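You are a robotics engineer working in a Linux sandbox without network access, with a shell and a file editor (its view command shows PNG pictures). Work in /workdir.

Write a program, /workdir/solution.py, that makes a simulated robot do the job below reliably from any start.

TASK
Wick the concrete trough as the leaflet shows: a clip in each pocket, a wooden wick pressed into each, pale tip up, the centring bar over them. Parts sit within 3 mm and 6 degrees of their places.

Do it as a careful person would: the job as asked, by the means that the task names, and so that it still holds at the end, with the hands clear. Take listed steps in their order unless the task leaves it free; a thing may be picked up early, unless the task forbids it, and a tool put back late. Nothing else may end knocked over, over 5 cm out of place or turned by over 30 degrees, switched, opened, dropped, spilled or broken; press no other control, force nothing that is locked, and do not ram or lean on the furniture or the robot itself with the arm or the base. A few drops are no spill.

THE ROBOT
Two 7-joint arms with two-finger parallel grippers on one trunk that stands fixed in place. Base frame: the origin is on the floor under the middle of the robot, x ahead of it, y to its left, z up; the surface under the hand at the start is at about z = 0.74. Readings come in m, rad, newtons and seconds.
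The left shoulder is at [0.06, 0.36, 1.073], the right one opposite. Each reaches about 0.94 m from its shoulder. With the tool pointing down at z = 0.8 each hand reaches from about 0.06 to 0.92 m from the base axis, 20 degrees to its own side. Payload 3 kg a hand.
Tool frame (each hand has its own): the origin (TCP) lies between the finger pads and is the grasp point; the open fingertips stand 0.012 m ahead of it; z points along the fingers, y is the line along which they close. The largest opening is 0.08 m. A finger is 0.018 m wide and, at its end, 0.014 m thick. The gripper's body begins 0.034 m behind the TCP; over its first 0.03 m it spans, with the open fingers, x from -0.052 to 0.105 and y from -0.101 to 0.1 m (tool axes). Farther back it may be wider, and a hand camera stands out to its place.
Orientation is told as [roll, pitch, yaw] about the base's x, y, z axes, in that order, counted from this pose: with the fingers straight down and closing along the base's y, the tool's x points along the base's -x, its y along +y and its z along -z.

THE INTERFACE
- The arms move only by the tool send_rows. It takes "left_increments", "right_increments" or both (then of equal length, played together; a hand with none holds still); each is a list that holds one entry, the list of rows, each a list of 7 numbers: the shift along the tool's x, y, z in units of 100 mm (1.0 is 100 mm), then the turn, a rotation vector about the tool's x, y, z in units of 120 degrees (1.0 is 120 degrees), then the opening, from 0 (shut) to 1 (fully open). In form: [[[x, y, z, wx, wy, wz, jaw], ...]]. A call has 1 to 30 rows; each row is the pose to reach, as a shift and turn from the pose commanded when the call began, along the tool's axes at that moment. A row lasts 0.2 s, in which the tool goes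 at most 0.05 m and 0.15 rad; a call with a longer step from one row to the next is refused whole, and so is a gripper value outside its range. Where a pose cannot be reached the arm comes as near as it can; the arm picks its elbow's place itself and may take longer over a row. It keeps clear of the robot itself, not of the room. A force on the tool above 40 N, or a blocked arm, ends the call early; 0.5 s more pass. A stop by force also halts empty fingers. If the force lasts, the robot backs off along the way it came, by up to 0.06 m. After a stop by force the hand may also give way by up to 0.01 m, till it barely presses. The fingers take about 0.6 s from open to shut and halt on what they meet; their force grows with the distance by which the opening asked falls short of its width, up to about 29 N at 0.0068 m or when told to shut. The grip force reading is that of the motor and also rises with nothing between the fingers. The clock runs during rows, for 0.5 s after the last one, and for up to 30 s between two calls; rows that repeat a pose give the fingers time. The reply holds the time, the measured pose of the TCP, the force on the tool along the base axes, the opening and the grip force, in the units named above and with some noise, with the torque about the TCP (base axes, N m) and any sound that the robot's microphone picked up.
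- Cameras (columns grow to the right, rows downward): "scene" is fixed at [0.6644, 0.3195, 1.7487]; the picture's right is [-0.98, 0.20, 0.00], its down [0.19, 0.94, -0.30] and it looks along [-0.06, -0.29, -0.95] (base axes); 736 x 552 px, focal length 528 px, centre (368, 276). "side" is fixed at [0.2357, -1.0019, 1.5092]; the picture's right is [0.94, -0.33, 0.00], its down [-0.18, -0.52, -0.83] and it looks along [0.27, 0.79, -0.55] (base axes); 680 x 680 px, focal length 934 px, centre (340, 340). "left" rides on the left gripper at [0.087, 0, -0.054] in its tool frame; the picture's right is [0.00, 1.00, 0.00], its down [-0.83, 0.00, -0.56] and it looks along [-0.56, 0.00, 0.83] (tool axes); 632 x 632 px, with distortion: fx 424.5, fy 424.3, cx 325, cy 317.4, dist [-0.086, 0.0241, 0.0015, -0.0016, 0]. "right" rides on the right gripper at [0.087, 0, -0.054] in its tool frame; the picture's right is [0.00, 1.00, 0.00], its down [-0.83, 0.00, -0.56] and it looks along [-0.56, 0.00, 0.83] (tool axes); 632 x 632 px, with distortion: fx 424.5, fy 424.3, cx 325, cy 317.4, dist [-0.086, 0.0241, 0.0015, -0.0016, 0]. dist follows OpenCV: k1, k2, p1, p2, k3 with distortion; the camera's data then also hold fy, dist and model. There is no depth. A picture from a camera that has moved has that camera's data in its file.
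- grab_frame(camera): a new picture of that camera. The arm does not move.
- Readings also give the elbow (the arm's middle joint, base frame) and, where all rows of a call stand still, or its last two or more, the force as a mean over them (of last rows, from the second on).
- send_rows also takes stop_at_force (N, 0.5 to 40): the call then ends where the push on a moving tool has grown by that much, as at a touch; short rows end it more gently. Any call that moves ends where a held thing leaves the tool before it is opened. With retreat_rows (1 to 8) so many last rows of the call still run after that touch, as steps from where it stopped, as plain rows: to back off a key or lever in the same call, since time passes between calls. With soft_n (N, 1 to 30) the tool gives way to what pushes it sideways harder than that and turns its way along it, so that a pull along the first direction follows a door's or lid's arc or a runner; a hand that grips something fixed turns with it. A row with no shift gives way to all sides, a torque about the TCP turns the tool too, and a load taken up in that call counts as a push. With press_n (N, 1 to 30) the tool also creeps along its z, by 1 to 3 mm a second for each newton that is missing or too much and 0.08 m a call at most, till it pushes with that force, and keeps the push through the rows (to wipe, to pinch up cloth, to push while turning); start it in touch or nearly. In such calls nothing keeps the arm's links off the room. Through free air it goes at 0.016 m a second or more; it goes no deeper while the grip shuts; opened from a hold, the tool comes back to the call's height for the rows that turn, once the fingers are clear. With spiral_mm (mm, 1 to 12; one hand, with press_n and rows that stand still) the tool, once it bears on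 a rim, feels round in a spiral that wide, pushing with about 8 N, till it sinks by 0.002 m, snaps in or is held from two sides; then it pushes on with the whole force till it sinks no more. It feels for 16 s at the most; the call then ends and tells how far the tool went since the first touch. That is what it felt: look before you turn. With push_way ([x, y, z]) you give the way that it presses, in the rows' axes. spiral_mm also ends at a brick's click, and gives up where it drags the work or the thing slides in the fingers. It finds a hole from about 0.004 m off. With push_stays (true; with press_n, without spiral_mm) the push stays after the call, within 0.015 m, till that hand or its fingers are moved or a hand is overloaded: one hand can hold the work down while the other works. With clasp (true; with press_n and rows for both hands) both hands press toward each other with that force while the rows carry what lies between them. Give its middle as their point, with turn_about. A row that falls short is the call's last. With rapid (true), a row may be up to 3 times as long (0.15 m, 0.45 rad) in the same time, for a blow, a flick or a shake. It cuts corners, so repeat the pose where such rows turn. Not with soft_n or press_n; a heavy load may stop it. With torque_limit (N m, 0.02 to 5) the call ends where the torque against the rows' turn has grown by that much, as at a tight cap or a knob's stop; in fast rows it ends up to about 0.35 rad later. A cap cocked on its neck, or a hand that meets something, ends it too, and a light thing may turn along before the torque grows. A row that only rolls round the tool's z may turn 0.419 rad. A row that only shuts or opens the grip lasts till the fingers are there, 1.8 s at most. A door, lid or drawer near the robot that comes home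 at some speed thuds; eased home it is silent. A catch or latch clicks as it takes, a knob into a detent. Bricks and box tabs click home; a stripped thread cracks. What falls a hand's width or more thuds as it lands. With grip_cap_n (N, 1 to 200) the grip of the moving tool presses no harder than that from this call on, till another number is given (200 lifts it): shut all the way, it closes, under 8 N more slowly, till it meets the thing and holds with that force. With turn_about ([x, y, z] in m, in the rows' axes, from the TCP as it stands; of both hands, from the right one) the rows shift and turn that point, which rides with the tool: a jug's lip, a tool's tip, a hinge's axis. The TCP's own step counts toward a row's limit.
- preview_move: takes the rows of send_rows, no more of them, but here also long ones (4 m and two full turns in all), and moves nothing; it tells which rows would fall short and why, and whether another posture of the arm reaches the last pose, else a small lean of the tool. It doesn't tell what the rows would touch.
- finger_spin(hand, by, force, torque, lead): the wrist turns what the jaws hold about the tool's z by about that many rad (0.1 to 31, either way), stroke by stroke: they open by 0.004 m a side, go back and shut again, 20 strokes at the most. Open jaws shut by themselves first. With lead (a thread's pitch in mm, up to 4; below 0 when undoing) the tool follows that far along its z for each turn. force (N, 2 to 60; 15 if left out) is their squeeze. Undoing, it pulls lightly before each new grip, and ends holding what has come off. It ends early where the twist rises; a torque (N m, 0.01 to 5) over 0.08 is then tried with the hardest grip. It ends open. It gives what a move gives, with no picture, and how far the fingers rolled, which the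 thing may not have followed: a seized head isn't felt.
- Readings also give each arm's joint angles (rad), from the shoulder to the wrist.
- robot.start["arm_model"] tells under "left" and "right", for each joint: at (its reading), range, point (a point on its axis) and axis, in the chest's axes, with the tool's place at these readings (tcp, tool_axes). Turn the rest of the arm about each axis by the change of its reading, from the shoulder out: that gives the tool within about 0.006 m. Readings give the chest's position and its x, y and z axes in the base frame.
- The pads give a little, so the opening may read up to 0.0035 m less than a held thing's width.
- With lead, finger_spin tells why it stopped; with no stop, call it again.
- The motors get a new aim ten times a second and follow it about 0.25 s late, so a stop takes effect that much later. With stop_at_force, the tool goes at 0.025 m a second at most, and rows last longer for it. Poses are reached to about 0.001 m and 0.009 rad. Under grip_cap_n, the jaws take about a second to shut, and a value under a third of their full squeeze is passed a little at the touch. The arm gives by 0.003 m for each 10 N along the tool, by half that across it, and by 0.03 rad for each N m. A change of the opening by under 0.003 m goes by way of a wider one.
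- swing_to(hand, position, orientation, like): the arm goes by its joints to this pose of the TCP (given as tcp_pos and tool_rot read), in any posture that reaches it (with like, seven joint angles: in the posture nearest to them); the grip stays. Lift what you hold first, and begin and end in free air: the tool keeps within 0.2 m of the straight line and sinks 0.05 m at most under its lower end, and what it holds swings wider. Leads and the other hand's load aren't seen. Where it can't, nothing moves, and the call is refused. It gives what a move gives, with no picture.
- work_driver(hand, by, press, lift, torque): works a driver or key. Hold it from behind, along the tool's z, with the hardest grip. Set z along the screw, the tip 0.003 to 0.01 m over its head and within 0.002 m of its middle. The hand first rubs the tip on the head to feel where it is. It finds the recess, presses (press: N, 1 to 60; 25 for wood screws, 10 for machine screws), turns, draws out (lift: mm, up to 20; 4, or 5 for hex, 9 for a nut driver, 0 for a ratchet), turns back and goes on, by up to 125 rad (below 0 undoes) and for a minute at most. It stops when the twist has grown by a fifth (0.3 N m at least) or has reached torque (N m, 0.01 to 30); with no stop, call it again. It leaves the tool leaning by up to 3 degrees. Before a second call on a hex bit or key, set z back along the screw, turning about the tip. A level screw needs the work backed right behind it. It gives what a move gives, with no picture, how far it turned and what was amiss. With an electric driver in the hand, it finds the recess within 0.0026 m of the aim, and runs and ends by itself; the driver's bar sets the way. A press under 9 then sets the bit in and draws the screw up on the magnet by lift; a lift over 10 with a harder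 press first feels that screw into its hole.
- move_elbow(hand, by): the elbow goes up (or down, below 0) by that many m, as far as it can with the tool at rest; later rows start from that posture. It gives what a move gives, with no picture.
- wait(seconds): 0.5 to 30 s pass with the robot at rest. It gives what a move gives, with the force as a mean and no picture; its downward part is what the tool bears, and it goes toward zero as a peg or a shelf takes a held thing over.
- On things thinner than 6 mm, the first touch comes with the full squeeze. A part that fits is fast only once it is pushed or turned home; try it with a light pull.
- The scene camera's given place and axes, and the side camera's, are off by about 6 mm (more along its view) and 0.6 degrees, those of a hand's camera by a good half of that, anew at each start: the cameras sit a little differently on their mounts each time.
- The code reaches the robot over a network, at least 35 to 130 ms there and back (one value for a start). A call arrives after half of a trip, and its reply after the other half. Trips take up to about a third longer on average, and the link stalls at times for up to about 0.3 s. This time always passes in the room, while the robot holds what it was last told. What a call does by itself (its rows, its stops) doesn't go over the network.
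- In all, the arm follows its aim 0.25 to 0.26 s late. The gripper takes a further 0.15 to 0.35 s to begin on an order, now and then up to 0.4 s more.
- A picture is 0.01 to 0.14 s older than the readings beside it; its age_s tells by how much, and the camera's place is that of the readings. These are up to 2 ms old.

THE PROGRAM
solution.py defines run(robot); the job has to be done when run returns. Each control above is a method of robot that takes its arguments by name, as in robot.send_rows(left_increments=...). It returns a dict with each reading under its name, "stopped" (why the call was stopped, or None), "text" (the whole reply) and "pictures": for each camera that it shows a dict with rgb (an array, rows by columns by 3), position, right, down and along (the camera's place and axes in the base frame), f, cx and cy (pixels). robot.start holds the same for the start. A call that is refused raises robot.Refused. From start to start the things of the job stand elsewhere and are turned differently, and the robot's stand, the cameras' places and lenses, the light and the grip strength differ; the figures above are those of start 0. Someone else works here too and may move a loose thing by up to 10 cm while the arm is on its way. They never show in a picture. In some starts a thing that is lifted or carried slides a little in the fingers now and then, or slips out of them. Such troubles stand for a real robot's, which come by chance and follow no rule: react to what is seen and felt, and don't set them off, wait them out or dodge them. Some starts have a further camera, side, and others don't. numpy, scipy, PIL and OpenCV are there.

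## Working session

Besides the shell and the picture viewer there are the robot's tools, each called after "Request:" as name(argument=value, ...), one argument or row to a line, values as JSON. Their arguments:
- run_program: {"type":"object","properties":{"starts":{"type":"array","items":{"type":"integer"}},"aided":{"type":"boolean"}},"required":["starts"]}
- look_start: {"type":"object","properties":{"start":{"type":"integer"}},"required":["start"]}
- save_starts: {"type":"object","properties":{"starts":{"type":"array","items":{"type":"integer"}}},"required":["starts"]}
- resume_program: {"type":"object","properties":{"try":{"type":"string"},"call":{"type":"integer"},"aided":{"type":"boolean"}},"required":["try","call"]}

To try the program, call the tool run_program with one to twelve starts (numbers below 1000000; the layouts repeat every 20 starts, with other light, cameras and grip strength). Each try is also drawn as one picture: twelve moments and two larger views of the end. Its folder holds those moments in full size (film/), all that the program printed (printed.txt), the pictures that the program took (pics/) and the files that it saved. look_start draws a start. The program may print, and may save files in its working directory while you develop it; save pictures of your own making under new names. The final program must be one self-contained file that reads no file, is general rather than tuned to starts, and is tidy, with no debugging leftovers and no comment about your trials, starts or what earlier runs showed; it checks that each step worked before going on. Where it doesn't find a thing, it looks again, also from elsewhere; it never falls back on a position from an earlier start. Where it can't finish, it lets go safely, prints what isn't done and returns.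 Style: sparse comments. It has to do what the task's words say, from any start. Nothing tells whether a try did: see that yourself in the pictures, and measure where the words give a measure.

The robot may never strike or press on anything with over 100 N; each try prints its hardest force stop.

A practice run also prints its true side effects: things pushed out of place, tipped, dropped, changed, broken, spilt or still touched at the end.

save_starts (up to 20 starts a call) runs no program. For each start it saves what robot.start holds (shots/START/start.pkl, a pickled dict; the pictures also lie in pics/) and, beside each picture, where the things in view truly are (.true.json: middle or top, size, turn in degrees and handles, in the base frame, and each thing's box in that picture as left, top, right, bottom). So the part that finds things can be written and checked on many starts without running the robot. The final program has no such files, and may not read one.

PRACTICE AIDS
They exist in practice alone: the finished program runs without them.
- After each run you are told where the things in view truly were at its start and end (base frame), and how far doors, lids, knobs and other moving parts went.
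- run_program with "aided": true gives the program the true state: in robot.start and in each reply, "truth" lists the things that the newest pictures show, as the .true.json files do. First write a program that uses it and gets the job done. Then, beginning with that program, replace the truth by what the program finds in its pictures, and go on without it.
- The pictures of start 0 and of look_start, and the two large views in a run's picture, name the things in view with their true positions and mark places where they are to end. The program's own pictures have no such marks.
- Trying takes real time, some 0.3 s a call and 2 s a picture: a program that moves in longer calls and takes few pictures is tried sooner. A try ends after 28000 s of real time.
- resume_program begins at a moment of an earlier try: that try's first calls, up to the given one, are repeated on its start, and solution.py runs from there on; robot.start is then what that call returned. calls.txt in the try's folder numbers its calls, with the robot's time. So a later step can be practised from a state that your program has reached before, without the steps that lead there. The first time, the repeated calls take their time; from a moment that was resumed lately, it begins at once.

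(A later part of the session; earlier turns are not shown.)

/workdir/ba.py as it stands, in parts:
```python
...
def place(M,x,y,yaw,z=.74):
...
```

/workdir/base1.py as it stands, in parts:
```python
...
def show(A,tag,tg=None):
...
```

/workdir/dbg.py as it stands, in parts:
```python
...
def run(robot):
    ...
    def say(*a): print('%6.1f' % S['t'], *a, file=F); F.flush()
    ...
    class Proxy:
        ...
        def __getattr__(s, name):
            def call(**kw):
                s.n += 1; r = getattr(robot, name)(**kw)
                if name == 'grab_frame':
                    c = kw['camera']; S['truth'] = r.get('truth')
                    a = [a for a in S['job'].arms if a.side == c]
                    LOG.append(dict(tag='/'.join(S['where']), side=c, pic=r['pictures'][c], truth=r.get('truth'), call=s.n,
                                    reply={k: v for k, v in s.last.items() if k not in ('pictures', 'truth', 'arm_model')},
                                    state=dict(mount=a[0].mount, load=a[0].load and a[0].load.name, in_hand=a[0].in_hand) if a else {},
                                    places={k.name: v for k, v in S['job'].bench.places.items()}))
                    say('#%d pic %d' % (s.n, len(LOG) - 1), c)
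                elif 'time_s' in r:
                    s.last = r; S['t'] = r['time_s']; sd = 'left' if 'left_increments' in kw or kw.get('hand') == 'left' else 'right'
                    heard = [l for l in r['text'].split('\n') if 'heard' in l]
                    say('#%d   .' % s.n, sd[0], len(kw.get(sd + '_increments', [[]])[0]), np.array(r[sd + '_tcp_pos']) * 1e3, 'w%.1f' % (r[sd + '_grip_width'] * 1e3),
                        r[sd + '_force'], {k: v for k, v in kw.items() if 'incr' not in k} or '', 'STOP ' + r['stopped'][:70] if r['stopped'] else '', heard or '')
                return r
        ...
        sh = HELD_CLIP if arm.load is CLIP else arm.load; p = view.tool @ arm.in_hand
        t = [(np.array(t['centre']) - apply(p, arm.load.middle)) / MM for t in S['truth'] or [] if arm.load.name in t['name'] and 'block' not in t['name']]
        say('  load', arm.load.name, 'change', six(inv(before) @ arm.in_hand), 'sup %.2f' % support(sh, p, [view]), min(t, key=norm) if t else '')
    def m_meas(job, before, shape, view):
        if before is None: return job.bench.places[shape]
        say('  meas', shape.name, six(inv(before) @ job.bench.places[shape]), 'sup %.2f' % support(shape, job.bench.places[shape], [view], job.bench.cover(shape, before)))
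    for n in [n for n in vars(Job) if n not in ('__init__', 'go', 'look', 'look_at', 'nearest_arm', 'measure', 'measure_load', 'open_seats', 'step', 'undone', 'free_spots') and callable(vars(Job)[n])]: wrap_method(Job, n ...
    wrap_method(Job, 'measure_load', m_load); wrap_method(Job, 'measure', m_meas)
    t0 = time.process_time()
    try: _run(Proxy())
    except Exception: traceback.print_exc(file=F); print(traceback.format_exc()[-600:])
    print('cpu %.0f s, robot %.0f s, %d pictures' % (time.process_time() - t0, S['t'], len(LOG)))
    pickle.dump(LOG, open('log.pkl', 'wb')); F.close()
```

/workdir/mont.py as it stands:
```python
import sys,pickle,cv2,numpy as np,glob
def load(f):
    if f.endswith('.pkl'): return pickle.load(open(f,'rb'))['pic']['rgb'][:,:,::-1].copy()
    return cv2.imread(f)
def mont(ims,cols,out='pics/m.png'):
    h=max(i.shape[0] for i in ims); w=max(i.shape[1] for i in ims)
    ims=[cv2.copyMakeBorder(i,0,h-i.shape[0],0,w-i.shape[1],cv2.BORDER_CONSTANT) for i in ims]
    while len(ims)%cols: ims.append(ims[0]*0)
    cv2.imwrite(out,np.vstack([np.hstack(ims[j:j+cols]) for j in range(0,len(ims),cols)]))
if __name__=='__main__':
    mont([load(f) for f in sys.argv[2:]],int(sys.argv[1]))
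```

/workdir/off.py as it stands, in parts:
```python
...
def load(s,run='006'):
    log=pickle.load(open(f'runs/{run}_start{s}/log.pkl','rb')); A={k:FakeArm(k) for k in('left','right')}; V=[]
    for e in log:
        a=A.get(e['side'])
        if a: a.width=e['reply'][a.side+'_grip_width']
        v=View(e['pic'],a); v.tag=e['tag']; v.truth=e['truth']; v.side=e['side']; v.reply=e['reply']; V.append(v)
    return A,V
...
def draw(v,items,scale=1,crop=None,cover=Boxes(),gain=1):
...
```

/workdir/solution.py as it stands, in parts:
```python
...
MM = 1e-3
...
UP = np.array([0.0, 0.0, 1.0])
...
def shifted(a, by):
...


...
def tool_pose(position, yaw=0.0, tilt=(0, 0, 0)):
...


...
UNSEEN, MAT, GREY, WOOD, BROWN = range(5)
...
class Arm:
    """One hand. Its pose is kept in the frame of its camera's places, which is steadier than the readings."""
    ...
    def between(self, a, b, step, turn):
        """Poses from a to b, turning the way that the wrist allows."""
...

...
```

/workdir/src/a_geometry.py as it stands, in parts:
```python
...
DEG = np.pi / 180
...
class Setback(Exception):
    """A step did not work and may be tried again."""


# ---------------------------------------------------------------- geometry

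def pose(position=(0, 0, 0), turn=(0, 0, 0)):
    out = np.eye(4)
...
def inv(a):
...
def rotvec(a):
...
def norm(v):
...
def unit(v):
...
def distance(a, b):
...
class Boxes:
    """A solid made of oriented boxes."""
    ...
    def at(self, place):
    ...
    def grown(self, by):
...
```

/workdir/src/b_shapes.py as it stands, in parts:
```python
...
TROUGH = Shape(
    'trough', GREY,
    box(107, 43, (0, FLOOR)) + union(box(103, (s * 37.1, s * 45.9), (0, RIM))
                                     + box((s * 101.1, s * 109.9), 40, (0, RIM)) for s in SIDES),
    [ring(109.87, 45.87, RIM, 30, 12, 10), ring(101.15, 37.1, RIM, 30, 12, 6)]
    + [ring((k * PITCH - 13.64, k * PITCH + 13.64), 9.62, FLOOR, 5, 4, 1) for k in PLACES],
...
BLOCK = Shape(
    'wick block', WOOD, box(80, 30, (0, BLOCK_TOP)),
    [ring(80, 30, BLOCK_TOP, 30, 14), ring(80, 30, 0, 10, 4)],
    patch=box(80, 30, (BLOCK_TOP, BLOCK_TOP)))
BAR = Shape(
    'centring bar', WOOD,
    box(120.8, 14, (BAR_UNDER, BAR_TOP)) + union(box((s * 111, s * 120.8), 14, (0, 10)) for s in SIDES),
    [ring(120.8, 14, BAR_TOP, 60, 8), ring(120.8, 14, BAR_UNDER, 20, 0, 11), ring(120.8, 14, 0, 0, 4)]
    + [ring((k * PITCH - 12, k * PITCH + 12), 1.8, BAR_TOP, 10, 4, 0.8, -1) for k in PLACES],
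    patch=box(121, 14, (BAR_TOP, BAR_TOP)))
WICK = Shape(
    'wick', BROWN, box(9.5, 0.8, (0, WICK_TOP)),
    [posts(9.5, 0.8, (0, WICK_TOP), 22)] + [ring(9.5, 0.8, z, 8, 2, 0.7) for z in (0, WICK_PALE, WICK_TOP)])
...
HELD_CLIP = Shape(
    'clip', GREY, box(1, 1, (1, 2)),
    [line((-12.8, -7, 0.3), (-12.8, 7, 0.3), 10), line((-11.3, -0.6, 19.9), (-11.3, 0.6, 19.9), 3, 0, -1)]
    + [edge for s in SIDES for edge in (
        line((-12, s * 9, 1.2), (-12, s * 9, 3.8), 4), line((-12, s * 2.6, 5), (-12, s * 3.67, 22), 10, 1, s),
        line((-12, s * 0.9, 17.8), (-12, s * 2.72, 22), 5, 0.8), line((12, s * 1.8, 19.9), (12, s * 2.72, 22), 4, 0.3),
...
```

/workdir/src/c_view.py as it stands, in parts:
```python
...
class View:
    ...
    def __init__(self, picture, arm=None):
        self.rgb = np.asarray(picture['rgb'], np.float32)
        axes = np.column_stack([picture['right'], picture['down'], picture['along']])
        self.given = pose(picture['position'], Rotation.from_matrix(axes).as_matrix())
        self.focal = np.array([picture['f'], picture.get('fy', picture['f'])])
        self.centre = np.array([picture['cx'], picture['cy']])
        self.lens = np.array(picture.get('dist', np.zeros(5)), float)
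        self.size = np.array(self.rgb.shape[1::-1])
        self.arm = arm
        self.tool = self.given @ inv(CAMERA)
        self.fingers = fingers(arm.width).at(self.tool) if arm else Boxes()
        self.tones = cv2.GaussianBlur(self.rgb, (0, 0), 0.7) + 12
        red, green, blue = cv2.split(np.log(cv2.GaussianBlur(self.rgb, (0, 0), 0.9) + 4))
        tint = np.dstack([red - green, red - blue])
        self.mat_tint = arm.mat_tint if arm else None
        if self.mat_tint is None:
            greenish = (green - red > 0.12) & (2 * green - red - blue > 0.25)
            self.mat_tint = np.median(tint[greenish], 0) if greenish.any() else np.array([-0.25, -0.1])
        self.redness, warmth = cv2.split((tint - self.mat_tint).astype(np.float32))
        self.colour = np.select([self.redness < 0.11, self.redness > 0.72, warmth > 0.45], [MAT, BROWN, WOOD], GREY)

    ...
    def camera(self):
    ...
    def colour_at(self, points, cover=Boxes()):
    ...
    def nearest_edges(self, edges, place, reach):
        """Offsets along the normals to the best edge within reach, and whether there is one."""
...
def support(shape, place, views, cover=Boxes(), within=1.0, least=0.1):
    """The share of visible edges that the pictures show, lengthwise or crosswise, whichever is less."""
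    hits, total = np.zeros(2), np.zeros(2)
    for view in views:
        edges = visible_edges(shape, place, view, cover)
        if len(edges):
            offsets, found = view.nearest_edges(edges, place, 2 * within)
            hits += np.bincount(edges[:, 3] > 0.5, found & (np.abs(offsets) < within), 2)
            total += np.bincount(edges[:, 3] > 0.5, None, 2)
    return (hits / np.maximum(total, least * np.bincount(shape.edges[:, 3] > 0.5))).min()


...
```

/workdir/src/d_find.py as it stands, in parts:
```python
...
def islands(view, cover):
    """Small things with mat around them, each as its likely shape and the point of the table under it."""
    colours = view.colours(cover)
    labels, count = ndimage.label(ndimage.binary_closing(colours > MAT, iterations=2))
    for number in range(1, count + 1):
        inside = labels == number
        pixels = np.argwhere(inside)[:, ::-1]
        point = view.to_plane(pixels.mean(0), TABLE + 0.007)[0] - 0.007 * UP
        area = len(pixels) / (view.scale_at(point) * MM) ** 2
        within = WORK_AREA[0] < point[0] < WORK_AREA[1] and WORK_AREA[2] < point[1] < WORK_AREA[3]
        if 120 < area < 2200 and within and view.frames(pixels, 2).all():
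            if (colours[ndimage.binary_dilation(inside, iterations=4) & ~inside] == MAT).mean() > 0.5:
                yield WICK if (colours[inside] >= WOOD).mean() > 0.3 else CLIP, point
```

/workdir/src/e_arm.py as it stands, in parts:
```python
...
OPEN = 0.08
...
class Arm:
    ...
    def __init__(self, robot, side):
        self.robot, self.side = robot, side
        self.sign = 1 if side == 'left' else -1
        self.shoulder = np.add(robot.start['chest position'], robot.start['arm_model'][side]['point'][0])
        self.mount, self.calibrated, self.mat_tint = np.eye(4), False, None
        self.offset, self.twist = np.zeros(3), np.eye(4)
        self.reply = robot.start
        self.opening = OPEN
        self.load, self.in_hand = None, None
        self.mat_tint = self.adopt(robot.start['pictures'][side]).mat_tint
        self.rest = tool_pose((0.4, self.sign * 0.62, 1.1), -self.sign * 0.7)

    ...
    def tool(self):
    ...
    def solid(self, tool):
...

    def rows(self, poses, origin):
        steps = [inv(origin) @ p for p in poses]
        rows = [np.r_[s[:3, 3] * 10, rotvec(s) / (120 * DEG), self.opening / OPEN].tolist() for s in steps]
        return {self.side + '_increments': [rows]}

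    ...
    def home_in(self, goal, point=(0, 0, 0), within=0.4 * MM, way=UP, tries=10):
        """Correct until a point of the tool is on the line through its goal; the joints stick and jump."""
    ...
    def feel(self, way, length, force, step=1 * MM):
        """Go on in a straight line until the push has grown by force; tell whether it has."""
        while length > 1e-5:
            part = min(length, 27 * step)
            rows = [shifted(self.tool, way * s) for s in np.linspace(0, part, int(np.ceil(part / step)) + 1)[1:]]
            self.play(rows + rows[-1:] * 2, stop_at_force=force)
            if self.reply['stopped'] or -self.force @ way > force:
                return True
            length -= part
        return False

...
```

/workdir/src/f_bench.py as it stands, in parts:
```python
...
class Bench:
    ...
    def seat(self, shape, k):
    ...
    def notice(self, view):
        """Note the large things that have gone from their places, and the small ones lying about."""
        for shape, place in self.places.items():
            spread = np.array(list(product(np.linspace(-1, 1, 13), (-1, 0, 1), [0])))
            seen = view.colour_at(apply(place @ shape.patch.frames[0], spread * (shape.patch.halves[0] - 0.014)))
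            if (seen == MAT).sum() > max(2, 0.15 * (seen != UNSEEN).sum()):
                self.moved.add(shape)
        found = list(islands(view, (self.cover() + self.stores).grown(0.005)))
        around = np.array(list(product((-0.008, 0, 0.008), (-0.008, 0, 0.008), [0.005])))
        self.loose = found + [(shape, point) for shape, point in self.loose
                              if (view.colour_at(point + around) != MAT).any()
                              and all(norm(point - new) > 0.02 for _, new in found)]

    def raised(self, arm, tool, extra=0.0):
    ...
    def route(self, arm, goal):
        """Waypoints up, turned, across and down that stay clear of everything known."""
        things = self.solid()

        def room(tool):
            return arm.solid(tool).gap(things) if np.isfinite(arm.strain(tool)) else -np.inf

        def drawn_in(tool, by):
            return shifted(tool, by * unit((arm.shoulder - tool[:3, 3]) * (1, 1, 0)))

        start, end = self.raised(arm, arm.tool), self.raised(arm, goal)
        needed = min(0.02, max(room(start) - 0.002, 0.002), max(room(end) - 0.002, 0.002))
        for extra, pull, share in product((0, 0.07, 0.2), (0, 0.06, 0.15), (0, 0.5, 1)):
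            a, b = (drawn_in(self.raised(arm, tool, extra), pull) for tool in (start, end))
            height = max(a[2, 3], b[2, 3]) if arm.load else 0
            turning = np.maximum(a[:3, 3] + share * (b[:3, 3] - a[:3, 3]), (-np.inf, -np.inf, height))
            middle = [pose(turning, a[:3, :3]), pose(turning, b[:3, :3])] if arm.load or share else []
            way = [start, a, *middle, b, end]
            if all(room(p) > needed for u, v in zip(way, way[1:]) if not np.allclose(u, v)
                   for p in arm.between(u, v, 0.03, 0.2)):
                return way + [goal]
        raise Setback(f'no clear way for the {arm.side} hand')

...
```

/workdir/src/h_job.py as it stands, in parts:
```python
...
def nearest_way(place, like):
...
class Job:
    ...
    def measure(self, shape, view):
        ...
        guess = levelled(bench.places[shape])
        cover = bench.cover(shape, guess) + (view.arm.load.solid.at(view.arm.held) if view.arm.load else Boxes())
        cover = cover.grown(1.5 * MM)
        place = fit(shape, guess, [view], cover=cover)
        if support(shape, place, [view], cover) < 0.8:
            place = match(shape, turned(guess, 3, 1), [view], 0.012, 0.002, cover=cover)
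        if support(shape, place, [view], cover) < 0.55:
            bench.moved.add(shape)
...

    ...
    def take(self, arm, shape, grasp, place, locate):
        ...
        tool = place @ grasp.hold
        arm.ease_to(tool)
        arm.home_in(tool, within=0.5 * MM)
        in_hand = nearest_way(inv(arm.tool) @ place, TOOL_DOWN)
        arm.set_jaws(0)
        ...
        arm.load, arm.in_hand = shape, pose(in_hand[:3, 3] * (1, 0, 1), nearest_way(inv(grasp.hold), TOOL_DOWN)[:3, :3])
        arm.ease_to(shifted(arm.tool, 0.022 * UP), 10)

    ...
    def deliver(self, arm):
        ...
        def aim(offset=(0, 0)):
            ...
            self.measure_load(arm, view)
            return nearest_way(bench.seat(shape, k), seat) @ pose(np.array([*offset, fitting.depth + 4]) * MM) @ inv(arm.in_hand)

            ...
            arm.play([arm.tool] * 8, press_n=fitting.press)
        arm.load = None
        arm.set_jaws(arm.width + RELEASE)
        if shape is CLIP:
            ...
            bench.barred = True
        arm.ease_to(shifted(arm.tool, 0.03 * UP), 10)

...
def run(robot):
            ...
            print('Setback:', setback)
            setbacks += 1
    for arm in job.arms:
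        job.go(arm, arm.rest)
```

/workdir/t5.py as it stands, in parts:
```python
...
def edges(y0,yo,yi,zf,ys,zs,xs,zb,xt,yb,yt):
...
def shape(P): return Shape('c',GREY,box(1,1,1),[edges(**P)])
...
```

```bash
cd /workdir && cut -c1-170 runs/007_start7/log.txt | sed -n '14,200p' | sed 's/stopped in row/row/; s/stop_at_force/saf/' | awk 'NR<12 || NR>55'
```

```text
  15.9 > calibrate right
  23.6 #13   . r 18 [433.    3.3 945.2] w80.1 [0.6, -0.4, -0.2]   
  23.6 #14 pic 6 right
  26.5 #15   . r 10 [422.7  -7.8 888.8] w80.1 [0.4, -0.2, 0.0]   
  26.5 #16 pic 7 right
  29.1 #17   . r 8 [ 392.   -14.3 1009.4] w80.1 [0.2, 0.9, -0.3]   
  29.1 #18 pic 8 right
  31.2 #19   . r 6 [452.7  37.5 927.3] w80.1 [0.4, -0.9, 0.8]   
  31.2 #20 pic 9 right
  34.2 #21   . r 10 [424.7  19.1 910.2] w80.1 [-0.5, -0.1, 0.3]   
  34.2 #22 pic 10 right
 105.0 #54   . l 18 [428.8  61.  978.2] w6.1 [0.2, 0.7, -0.6]   
 105.0 #55 pic 24 left
 105.0 > deliver left
 109.2 #56   . l 10 [412.5 -43.9 854.9] w6.1 [0.0, -0.2, 0.8]   
 109.2 #57 pic 25 left
 109.2   meas trough [-0.19  0.25  0.01  0.02 -0.03 -0.01] sup 0.88
 109.2   load clip change [ 0.05  0.02 -0.08  0.02  0.09  0.04] sup 1.00 [ 0.71  1.35 -0.24]
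 113.8 #58   . l 18 [417.9 -42.4 780.4] w6.1 [0.7, 0.6, -0.3] {'saf': 5}  
 113.8 #59 pic 26 left
 113.8   meas trough [-0.18 -0.53  0.23 -0.    0.01 -0.04] sup 0.54
 113.8   load clip change [-0.48 -0.02  0.38 -0.02  0.01 -0.05] sup 0.97 [1.32 0.29 0.16]
 115.3 #60   . l 2 [414.8 -42.1 779.4] w6.1 [-0.7, -0.4, -0.1]   
 116.3 #61   . l 2 [415.1 -43.9 779.3] w6.1 [-0.4, 0.8, 0.4]   
 117.3 #62   . l 2 [414.7 -42.1 779.1] w6.1 [0.4, -1.0, 0.7]   
 118.2 #63   . l 2 [415.6 -42.9 779.1] w6.1 [-0.6, -0.2, 0.0]   
 119.2 #64   . l 2 [415.  -43.8 779.1] w6.1 [-0.8, -0.5, 0.6]   
 120.2 #65   . l 2 [414.6 -42.3 779.1] w6.1 [-0.4, 0.7, 0.2]   
 121.2 #66   . l 2 [414.9 -43.5 778.8] w6.1 [-0.5, 0.5, -0.2]   
 122.1 #67   . l 2 [414.9 -42.2 778.9] w6.1 [-0.5, 0.1, 0.4]   
 123.1 #68   . l 2 [415.6 -42.8 779.1] w6.1 [-0.4, 0.6, -0.8]   
 124.0 #69   . l 2 [415.4 -43.2 779.6] w6.1 [0.3, -0.1, -0.2]   
 127.0 #70   . l 15 [415.1 -43.4 769.9] w6.1 [0.7, -0.4, 0.0] {'saf': 3} STOP row 12 (left hand): the force on the tool changed by as muc 
 128.6 #71   . l 3 [414.8 -42.9 769.8] w14.1 [0.1, 0.4, -0.1]   
 130.9 #72   . l 9 [414.8 -43.  799.2] w14.1 [0.2, 1.4, 1.0] {'saf': 10}  
 130.9 > fetch_clip
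 136.1 #73   . l 22 [ 400.5  620.3 1100.7] w14.1 [0.0, 0.2, 1.2]   
 139.8 #74   . r 15 [ 420.  -148.6  851.7] w80.1 [-0.4, -0.4, 0.6]   
 139.8 #75 pic 27 right
 139.8 !  Setback('the clip is not where it was')
 139.8 > fetch_clip
 143.8 #76   . r 15 [ 400.9 -619.1 1098.9] w80.1 [-0.3, 0.5, 0.0]   
 147.4 #77   . l 15 [495.5 185.8 851.8] w14.1 [0.2, 0.1, -0.3]   
 147.4 #78 pic 28 left
 147.4 !  Setback('the clip is not where it was')
 147.4 > fetch_clip
 149.9 #79   . l 8 [671.5  54.7 848.8] w14.1 [0.4, 0.4, 0.5]   
 149.9 #80 pic 29 left
 149.9 > take left clip   
 152.4 #81   . l 4 [658.4  59.2 844.9] w17.2 [-0.8, 0.0, 0.2]   
 152.4 #82 pic 30 left
 156.4 #83   . l 15 [656.7  59.6 780.6] w17.2 [0.1, -0.4, -0.1] {'saf': 5}  
 156.4 #84 pic 31 left
 158.4 #85   . l 6 [657.1  59.  762.3] w17.2 [0.4, 0.4, 0.8] {'saf': 5}  
 159.5 #86   . l 2 [657.7  60.3 762.6] w17.2 [-0.5, 1.3, 0.1]   
 160.5 #87   . l 2 [656.3  59.3 762.5] w17.2 [0.1, 0.2, 0.4]   
 161.9 #88   . l 3 [656.2  59.2 762.5] w6.5 [-0.4, -0.3, -0.2]   
 163.8 #89   . l 7 [656.1  59.  784.5] w6.5 [0.5, -0.8, -0.6] {'saf': 10}  
 163.8 > deliver left
 167.0 #90   . l 13 [656.1  59.3 853.6] w6.5 [-0.9, 0.5, 0.6]   
 170.0 #91   . l 12 [424.6  18.3 852.1] w6.5 [-1.0, 0.5, -0.5]   
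 170.0 #92 pic 32 left
 170.0   meas trough [-0.03  0.41 -0.46  0.01 -0.03  0.01] sup 0.84
 170.0   load clip change [ 0.09  0.18 -0.91  0.85  0.35 -0.21] sup 0.85 [ 1.27  0.53 -0.07]
 174.1 #93   . l 17 [425.5  19.2 784. ] w0.0 [0.6, 0.5, 1.4] {'saf': 5} STOP row 16 (left hand): the held thing left the tool; the comma 
 174.1 !  Setback('the clip left the fingers')
 174.1 > fetch_clip
 177.0 #94   . l 11 [658.9  42.3 852. ] w0.0 [0.6, -0.2, 0.2]   
 177.0 #95 pic 33 left
 177.0 !  Setback('the clip is not where it was')
 181.6 #96   . l 19 [ 398.5  619.7 1098.6] w0.0 [-0.4, 0.0, -0.7]   
 182.8 #97   . r 3 [ 401.1 -619.9 1100.2] w80.1 [-0.6, 1.0, -0.3]   
 184.0 #98   . l 3 [ 401.7  620.9 1100.5] w0.0 [-0.7, 1.1, 0.2]   
```

```bash
cd /workdir && grep -v ' \. ' runs/007_start7/log.txt | sed -n '20,48p' | cut -c1-130; cat > show.py <<'EOF'
# show.py run start size cols idx...   : logged pictures with the places known then
from off import *
A,V=load(sys.argv[2],sys.argv[1]); sz=int(sys.argv[3]); ims=[]
SH={s.name:s for s in(TROUGH,BLOCK,BAR,WICK,HELD_CLIP)}
for i in sys.argv[5:]:
    v=V[int(i)]; it=[(SH[k],p) for k,p in v.e['places'].items() if k in SH]
    if v.arm:
        v.arm.mount=v.e['state']['mount']
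        if v.e['state']['load']: it.append((SH[v.e['state']['load']],v.tool@v.e['state']['in_hand']))
    im=draw(v,it,sz/v.size[0],gain=1.25); cv2.putText(im,f'{i} {v.tag}',(2,14),0,.5,(0,255,255)); ims.append(im)
mont(ims,int(sys.argv[4]))
EOF
sed -i "s/v.tag=e\['tag'\];/v.e=e; v.tag=e['tag'];/" off.py; python show.py 007 7 420 4 22 23 26 27 28 30 31 33
```

```text
  53.6 > fetch_clip
  62.7 #35 pic 16 left
  62.7 > take left clip   
  66.4 #37 pic 17 left
  70.3 #39 pic 18 left
  76.8 > deliver left
  81.9 #45 pic 19 left
  81.9   meas trough [-0.03  0.29 -0.11  0.02 -0.02 -0.02] sup 0.78
  81.9   load clip change [ 0.42 -0.16 -0.59  0.07  0.45 -0.24] sup 0.98 [ 1.42  0.89 -0.12]
  86.4 #47 pic 20 left
  86.4 !  Setback('the trough is not where it was')
  86.4 > seek trough
  91.2 #49 pic 21 left
  91.2 > deliver left
  95.6 #51 pic 22 left
  95.6   meas trough [-0.23  0.27 -0.12  0.02 -0.02 -0.  ] sup 0.70
  95.6   load clip change [ 0.16 -0.03 -0.18 -0.1   0.18 -0.05] sup 0.98 [0.6  0.8  0.17]
 100.1 #53 pic 23 left
 100.1 !  Setback('the trough is not where it was')
 100.1 > seek trough
 105.0 #55 pic 24 left
 105.0 > deliver left
 109.2 #57 pic 25 left
 109.2   meas trough [-0.19  0.25  0.01  0.02 -0.03 -0.01] sup 0.88
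 109.2   load clip change [ 0.05  0.02 -0.08  0.02  0.09  0.04] sup 1.00 [ 0.71  1.35 -0.24]
 113.8 #59 pic 26 left
 113.8   meas trough [-0.18 -0.53  0.23 -0.    0.01 -0.04] sup 0.54
 113.8   load clip change [-0.48 -0.02  0.38 -0.02  0.01 -0.05] sup 0.97 [1.32 0.29 0.16]
 130.9 > fetch_clip
```

View /workdir/pics/m.png

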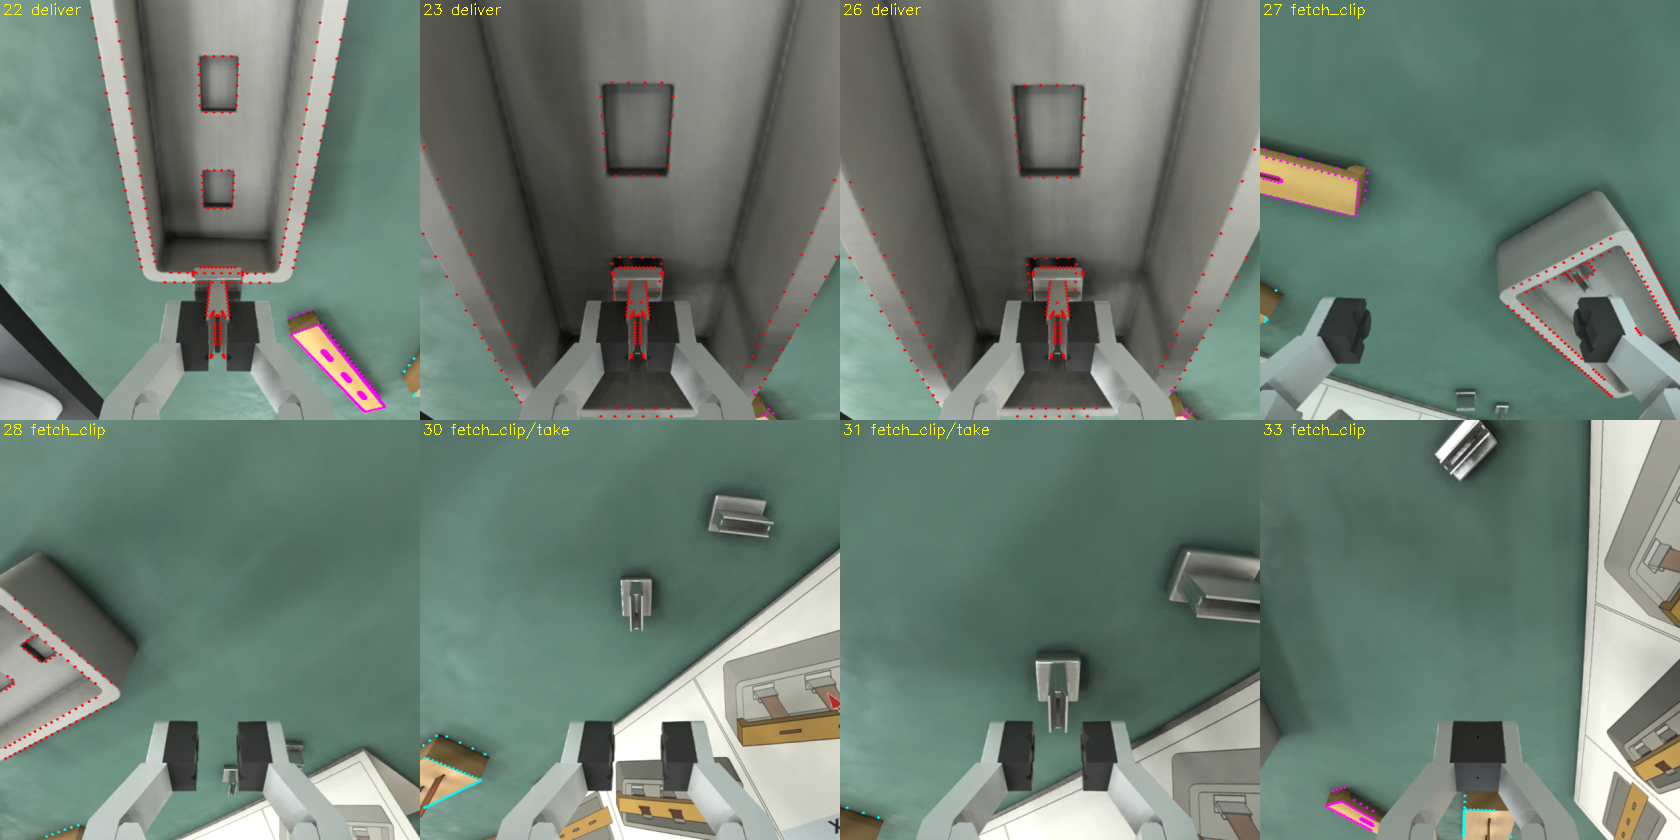

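```bash
cd /workdir && cat > exp2.py <<'EOF'
def run(robot):
    np.set_printoptions(precision=1, suppress=True, linewidth=200)
    a=Arm(robot,'left'); S=dict(aim=a.tool); F=open('o.txt','w')
    def play(ps,**k):
        a.play(ps,S['aim'],**k); S['aim']=ps[-1]
        return '%.1f,%.1f,%.1f'%tuple((a.tool-S['aim'])[:3,3]/MM)
    def to(g,h=2): return play(a.between(S['aim'],g,.03,.12)+[g]*h)
    for g in (tool_pose((.42,-.04,.93),-1.7),tool_pose((.62,.15,.93),-.3),tool_pose((.5,.28,.93),.8)):
        print('arrive',to(g),'hold',*[play([g]*2) for _ in range(7)],file=F)
        print('step.3',*[play([shifted(S['aim'],(0,.3*MM,0))]*2) for _ in range(7)],file=F)
        print('down4',*[play([shifted(S['aim'],-UP*MM*i) for i in(1,2,3,4)],stop_at_force=5) for _ in range(7)],file=F)
        o=[]
        for i in range(6):
            b=S['aim']; o.append(play([shifted(b,UP*MM*i) for i in(3,6,5,4,3,2,1,0)]))
        print('bob',*o,file=F)
        o=[]
        for i in range(6):
            b=shifted(S['aim'],(0,.4*MM,0)); o.append(play([shifted(b,UP*MM*i) for i in(3,6,5,4,3,2,1,0)]))
        print('bob+.4y',*o,file=F)
        o=[]
        for i in range(6):
            b=shifted(S['aim'],(0,-.4*MM,0)); o.append(play([shifted(b,np.array([np.cos(j*1.2),np.sin(j*1.2),0])*MM*2.5*(1-j/15)) for j in range(16)]))
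        print('spiral-.4y',*o,file=F)
    F.close()
EOF
cat src/[a-e]*.py exp2.py > solution.py
```

```text
(no output)
```

Request:
run_program(
  starts=[7],
  aided=true,
)

```text
start 7: the program ran to its end; ended at 226 s after 120 calls; force stops 0; side effects: none; picture: runs/008_start7/film.png
truly, at the start (base frame, m): concrete trough middle [0.425, 0.017, 0.763], turned -99.0 degrees; wick clip middle [0.657, 0.059, 0.751], turned 135.0 degrees; wick clip middle [0.487, 0.198, 0.751], turned 114.0 degrees; wick clip middle [0.659, 0.13, 0.751], turned -141.0 degrees; centring bar middle [0.525, -0.31, 0.748], turned -64.0 degrees; wooden wick middle [0.652, -0.231, 0.781], turned -97.0 degrees; wooden wick middle [0.646, -0.281, 0.781], turned -97.0 degrees; wooden wick middle [0.64, -0.331, 0.781], turned -97.0 degrees; wick block middle [0.647, -0.281, 0.753], turned -97.0 degrees; leaflet middle [0.831, -0.015, 0.873], turned -84.0 degrees; wooden lid middle [0.888, 0.37, 0.819], turned -96.0 degrees
truly, at the end (base frame, m): concrete trough middle [0.425, 0.017, 0.763], turned -99.0 degrees; wick clip middle [0.657, 0.059, 0.751], turned 135.0 degrees; wick clip middle [0.487, 0.198, 0.751], turned 114.0 degrees; wick clip middle [0.659, 0.13, 0.751], turned -141.0 degrees; centring bar middle [0.525, -0.31, 0.748], turned -64.0 degrees; wooden wick middle [0.652, -0.231, 0.781], turned -97.0 degrees; wooden wick middle [0.646, -0.281, 0.781], turned -97.0 degrees; wooden wick middle [0.64, -0.331, 0.781], turned -97.0 degrees; wick block middle [0.647, -0.281, 0.753], turned -97.0 degrees; wooden lid middle [0.888, 0.37, 0.819], turned -96.0 degrees; candle middle [0.888, 0.37, 0.78], turned -96.0 degrees; leaflet middle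 [0.831, -0.015, 0.873], turned -84.0 degrees
```

```bash
cd /workdir && cat runs/008_start7/o.txt
```

```text
arrive -0.0,0.9,0.8 hold 0.1,1.0,0.9 0.1,0.9,0.8 0.1,1.0,0.9 0.1,1.0,0.8 0.1,0.9,0.8 0.1,0.9,0.9 0.1,0.9,0.8
step.3 0.1,0.6,0.8 0.1,0.3,0.8 0.1,-0.0,0.8 0.2,-0.2,-0.2 0.1,-0.5,0.9 -0.0,-0.7,0.8 -0.3,0.4,0.9
down4 -0.2,0.3,0.7 -0.2,-0.0,0.7 -0.1,0.3,1.3 -0.0,0.2,0.5 -0.3,-0.1,-0.4 -0.2,-0.0,0.4 0.1,-0.2,0.6
bob -0.4,0.1,1.1 -0.4,0.1,0.7 -0.2,0.2,0.0 0.4,-0.2,0.5 -0.1,0.6,0.2 0.2,0.3,0.7
bob+.4y -0.4,0.2,0.4 -0.3,-0.2,0.1 -1.0,-0.3,0.3 -0.4,-0.1,0.8 -0.1,-0.0,-0.1 -0.6,-0.0,-0.5
spiral-.4y -0.3,0.3,0.4 -0.7,0.8,0.2 -0.7,0.1,-0.1 -0.7,0.6,0.1 -0.4,1.0,0.2 -0.5,0.5,0.8
arrive -1.5,0.5,0.1 hold -1.6,0.5,0.2 -1.6,0.5,0.2 -1.6,0.5,0.2 -1.6,0.5,0.2 -1.6,0.5,0.2 -1.6,0.5,0.2 -1.6,0.5,0.2
step.3 -1.6,0.2,0.2 -1.0,0.7,-0.1 -0.2,-0.3,0.0 -0.2,-0.6,0.0 0.4,-0.0,-0.2 0.3,-0.3,-0.2 -0.0,0.8,0.1
down4 0.5,0.2,0.6 -0.1,0.7,-0.7 0.4,0.3,-0.3 0.3,0.2,-0.4 -0.0,0.3,-0.7 0.2,0.1,-0.1 -0.1,-0.0,-0.4
bob -0.2,-0.0,-0.4 0.1,0.1,-0.1 0.2,-0.0,0.1 0.4,-0.2,-0.3 0.2,-0.3,0.3 -0.0,0.5,-0.2
bob+.4y -0.1,-0.2,0.7 -0.4,-0.5,0.2 -0.0,0.7,0.1 0.5,-0.0,0.3 -0.3,0.1,0.7 -0.0,-0.0,-0.4
spiral-.4y 0.4,0.4,-0.5 0.2,1.0,0.0 -0.3,0.1,0.3 -0.4,0.3,0.5 0.5,0.1,0.2 -0.6,0.6,-0.1
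arrive 0.2,-1.6,0.2 hold 0.2,-1.7,0.1 0.2,-1.7,0.2 0.2,-1.7,0.2 0.2,-1.7,0.2 0.2,-1.7,0.2 0.2,-1.7,0.2 0.2,-1.6,0.2
step.3 0.6,-0.9,0.2 0.3,-0.2,0.0 -0.1,-0.2,0.0 0.4,0.6,0.1 0.3,0.2,0.1 0.3,-0.1,0.1 0.3,-0.4,0.1
down4 0.1,-0.0,-0.1 -0.4,-0.5,-0.3 -0.6,-0.1,-0.1 -0.4,-0.1,0.0 -0.2,-0.1,-0.8 -0.3,-0.1,0.0 -0.2,-0.1,-0.3
bob 0.6,0.9,0.1 -0.0,0.1,-0.6 -0.4,0.5,0.6 0.2,-0.4,0.0 -0.0,0.4,-0.3 -0.1,0.1,-0.2
bob+.4y -0.0,0.1,-0.1 0.1,-0.2,-0.3 -0.1,-0.6,0.0 0.3,0.4,0.1 0.1,0.3,0.0 -0.0,0.1,0.4
spiral-.4y 0.3,0.3,0.3 -0.1,0.4,-0.2 -0.5,0.8,-0.1 -0.4,0.8,0.2 -0.0,0.3,-0.2 -0.3,0.1,0.0
```

```bash
cd /workdir && python - <<'EOF'
s=open('src/e_arm.py').read()
s=s[:s.index("    def rows(")]+'''    def rows(self, poses):
        steps = [inv(self.aim) @ p for p in poses]
        rows = [np.r_[s[:3, 3] * 10, rotvec(s) / (120 * DEG), self.opening / OPEN].tolist() for s in steps]
        return {self.side + '_increments': [rows]}

    def play(self, poses, **options):
        """Send one call and tell whether the hand got to its end."""
        self.reply = self.robot.send_rows(**self.rows(poses), **options)
        arrived = (not self.reply['stopped'] and distance(self.tool, poses[-1]) < 0.006
                   and norm(rotvec(inv(poses[-1]) @ self.tool)) < 0.05)
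        self.aim = self.tool if self.reply['stopped'] else poses[-1]
        if self.load and self.width < 0.6 * MM:
            raise Slip(f'the {self.load.name} slipped out of the fingers')
        return arrived

    def follow(self, waypoints):
        step, turn = (0.035, 0.13) if self.load else (0.042, 0.135)
        poses = [p for a, b in zip([self.aim] + waypoints, waypoints) if not np.allclose(a, b)
                 for p in self.between(a, b, step, turn) + [b]] + waypoints[-1:]
        for chunk in np.array_split(np.array(poses), (len(poses) - 1) // 22 + 1):
            if not self.play(chunk):
                raise Setback(f'the {self.side} arm did not get there')

    def can_follow(self, waypoints):
        poses = [p for a, b in zip([self.aim] + waypoints, waypoints) for p in self.between(a, b, 0.4, 1.0)]
        return 'fall short' not in self.robot.preview_move(**self.rows(poses[:30]))['text']

    def set_jaws(self, opening, **options):
        self.opening = opening
        for _ in range(3):
            self.play([self.aim] * 3, **options)
            if opening == 0 or abs(self.width - opening) < 1.5 * MM:
                break

    def feel(self, goal, force, step=0.005):
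        """Go straight towards a pose and tell whether a push of that force ended the move."""
        poses = self.between(self.aim, goal, max(step, distance(self.aim, goal) / 27), 0.1) + [goal]
        return not self.play(poses, stop_at_force=force)

    def ease_to(self, goal, force=5, step=0.005):
        """A short move near things. Slow moves end close to their aim, so they also show where that really is."""
        if self.feel(goal, force, step):
            raise Setback(f'the {self.side} hand touched something on its way')
        self.aim = shifted(self.aim, 0.25 * (self.tool - self.aim)[:3, 3])


'''
s=s.replace("        self.rest =","        self.aim = self.tool\n        self.rest =")
open('src/e_arm.py','w').write(s)
s=open('src/a_geometry.py').read()
s=s.replace('''again."""
''','''again."""


class Slip(Setback):
    """The fingers have lost their load."""
''',1)
open('src/a_geometry.py','w').write(s)
s=open('src/c_view.py').read()
s=s.replace('''            offsets, found = view.nearest_edges(edges, place, 2 * within)
            hits += np.bincount(edges[:, 3] > 0.5, found & (np.abs(offsets) < within), 2)
''','''            offsets, found = view.nearest_edges(edges, place, np.ceil(2 * within))
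            hits += np.bincount(edges[:, 3] > 0.5, found & (np.abs(offsets) < within), 2)
''')
open('src/c_view.py','w').write(s)
s=open('src/d_find.py').read()
s=s.replace("        if 120 < area < 2200 and within and","        steep = unit(view.camera[:3, 3] - point)[2] > 0.55\n        if 120 < area < 2200 and within and steep and")
open('src/d_find.py','w').write(s)
s=open('src/f_bench.py').read()
s=s.replace("(self.cover() + self.stores).grown(0.005)","(self.cover() + self.stores + view.load).grown(0.005)")
s=s.replace("self.raised(arm, arm.tool)","self.raised(arm, arm.aim)")
s=s.replace("if (view.colour_at(point + around) != MAT).any()","if (view.colour_at(point + around) != MAT).mean() > 0.2")
open('src/f_bench.py','w').write(s)
s=open('src/c_view.py').read()
s=s.replace("        self.tones =","        self.load = arm.load.solid.at(self.tool @ arm.in_hand) if arm and arm.load else Boxes()\n        self.tones =")
open('src/c_view.py','w').write(s)
s=open('src/h_job.py').read()
s=s.replace('''        cover = bench.cover(shape, guess) + (view.arm.load.solid.at(view.arm.held) if view.arm.load else Boxes())
        cover = cover.grown(1.5 * MM)
''','''        cover = (bench.cover(shape, guess) + view.load).grown(1.5 * MM)
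''').replace("support(shape, place, [view], cover) < 0.8","support(shape, place, [view], cover, 1.5) < 0.7").replace("support(shape, place, [view], cover) < 0.55","support(shape, place, [view], cover, 1.5) < 0.45")
s=s.replace('''        arm.ease_to(tool)
        arm.home_in(tool, within=0.5 * MM)
''','''        arm.ease_to(tool, step=0.003)
''')
s=s.replace("        arm.ease_to(shifted(arm.tool, 0.022 * UP), 10)","        self.bench.loose = [spot for spot in self.bench.loose if norm((spot[1] - place[:3, 3])[:2]) > 0.015]\n        arm.ease_to(shifted(arm.aim, 0.022 * UP), 10)")
s=s.replace("arm.ease_to(shifted(arm.tool, 0.03 * UP), 10)","arm.ease_to(shifted(arm.aim, 0.03 * UP), 10)")
a=s.index("            return nearest_way(bench.seat(shape, k), seat) @ pose("); b=s.index("        arm.load = None\n        arm.set_jaws(arm.width")
s=s[:a]+'''            return nearest_way(bench.seat(shape, k), seat) @ pose(np.array([*offset, 0]) * MM) @ inv(arm.in_hand)

        above = (fitting.depth + 8) * MM * UP
        arm.ease_to(shifted(aim(), above))
        for offset in fitting.search:
            home = aim(offset)
            arm.play([shifted(home, above)])
            arm.feel(shifted(home, -4 * MM * UP), fitting.touch, 1.2 * MM)
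            short = (arm.held - bench.seat(shape, k))[2, 3]
            say('short', short / MM, offset, (inv(home) @ arm.tool)[:3, 3] / MM)
            if short < 2 * MM:
                break
            arm.ease_to(shifted(home, above), 10)
        else:
            raise Setback(f'the {shape.name} does not go in')
        if fitting.press > fitting.touch:
            arm.feel(shifted(arm.aim, -6 * MM * UP), fitting.press, 0.6 * MM)
'''+s[b:]
s=s.replace('''            setbacks += 1
''','''            setbacks += 1
            if isinstance(setback, Slip):
                for arm in job.arms:
                    arm.load = None
''')
open('src/h_job.py','w').write(s)
s=open('dbg.py').read()
s=s.replace("    t0 = time.process_time()\n","""    _play = Arm.play
    def play(self, poses, **k):
        S['goal'] = (self, poses[-1]); return _play(self, poses, **k)
    Arm.play = play
    t0 = time.process_time()
""")
s=s.replace("r[sd + '_force'], {k: v for k, v in kw.items() if 'incr' not in k} or '', 'STOP ' + r['stopped'][:70] if r['stopped'] else '', heard or '')",
 "'e%.1f,%.1f,%.1f' % tuple((r[sd + '_tcp_pos'] + S['goal'][0].offset - S['goal'][1][:3, 3]) / MM), r[sd + '_force'] if norm(np.array(r[sd + '_force'])) > 2 else '', *['%s=%s' % (k[:4], v) for k, v in kw.items() if 'incr' not in k], 'STOP ' + r['stopped'].split(': ', 1)[-1][:24] if r['stopped'] else '', heard or '')")
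open('dbg.py','w').write(s)
EOF
cat src/*.py dbg.py > solution.py && python -c "import solution"
```

```text
(no output)
```

Request:
run_program(
  starts=[16,2],
  aided=true,
)

```text
start 16: the program ran to its end; ended at 534 s after 248 calls; force stops 0; side effects: none; picture: runs/009_start16/film.png
truly, at the start (base frame, m): concrete trough middle [0.494, 0.131, 0.763], turned -11.0 degrees; wick clip middle [0.608, -0.067, 0.751], turned 112.0 degrees; wick clip middle [0.706, 0.056, 0.751], turned 150.0 degrees; wick clip middle [0.583, 0.244, 0.751], turned 6.0 degrees; centring bar middle [0.493, -0.186, 0.748], turned 116.0 degrees; wooden wick middle [0.709, -0.133, 0.781], turned -71.0 degrees; wooden wick middle [0.725, -0.18, 0.781], turned -71.0 degrees; wooden wick middle [0.741, -0.227, 0.781], turned -71.0 degrees; leaflet middle [0.849, 0.208, 0.873], turned -88.0 degrees; wick block middle [0.726, -0.18, 0.753], turned -71.0 degrees
truly, at the end (base frame, m): concrete trough middle [0.494, 0.131, 0.763], turned -11.0 degrees; wick clip middle [0.432, 0.143, 0.758], turned 170.0 degrees; wick clip middle [0.494, 0.132, 0.758], turned 170.0 degrees; wick clip middle [0.555, 0.12, 0.758], turned -10.0 degrees; centring bar middle [0.39, 0.605, 0.748], turned 138.0 degrees; wooden wick middle [0.432, 0.143, 0.786], turned -10.0 degrees; wooden wick middle [0.494, 0.132, 0.786], turned -10.0 degrees; wooden wick middle [0.555, 0.12, 0.786], turned -10.0 degrees
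Setback: the trough is not where it was
Setback: the trough was not found
Setback: the trough was not found
Setback: the trough was not found
Setback: the trough was not found
Setback: the trough was not found
cpu 101 s, robot 534 s, 90 pictures

start 2: the program ran to its end; ended at 312 s after 159 calls; force stops 0; side effects: ww wick2 is still touched; picture: runs/009_start2/film.png
truly, at the start (base frame, m): concrete trough middle [0.59, -0.001, 0.763], turned -3.0 degrees; wick clip middle [0.763, -0.005, 0.751], turned -141.0 degrees; wick clip middle [0.495, 0.273, 0.751], turned 52.0 degrees; wick clip middle [0.683, 0.216, 0.751], turned -138.0 degrees; centring bar middle [0.586, -0.2, 0.748], turned 124.0 degrees; wooden wick middle [0.785, -0.163, 0.781], turned -108.0 degrees; wooden wick middle [0.77, -0.211, 0.781], turned -108.0 degrees; wooden wick middle [0.754, -0.258, 0.781], turned -108.0 degrees; wick block middle [0.771, -0.211, 0.753], turned -108.0 degrees
truly, at the end (base frame, m): concrete trough middle [0.59, -0.001, 0.763], turned -3.0 degrees; wick clip middle [0.652, -0.005, 0.758], turned 177.0 degrees; wick clip middle [0.528, 0.003, 0.758], turned 177.0 degrees; wick clip middle [0.59, -0.001, 0.758], turned 177.0 degrees; centring bar middle [0.586, -0.2, 0.748], turned 124.0 degrees; wooden wick middle [0.785, -0.163, 0.781], turned -108.0 degrees; wooden wick middle [0.652, -0.005, 0.786], turned 177.0 degrees; wooden wick middle [0.399, -0.618, 1.075], turned -140.0 degrees
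Setback: the trough is not where it was
Setback: the trough is not where it was
Setback: the trough is not where it was
Setback: the trough is not where it was
Setback: the trough is not where it was
Setback: the trough is not where it was
cpu 39 s, robot 312 s, 56 pictures
```

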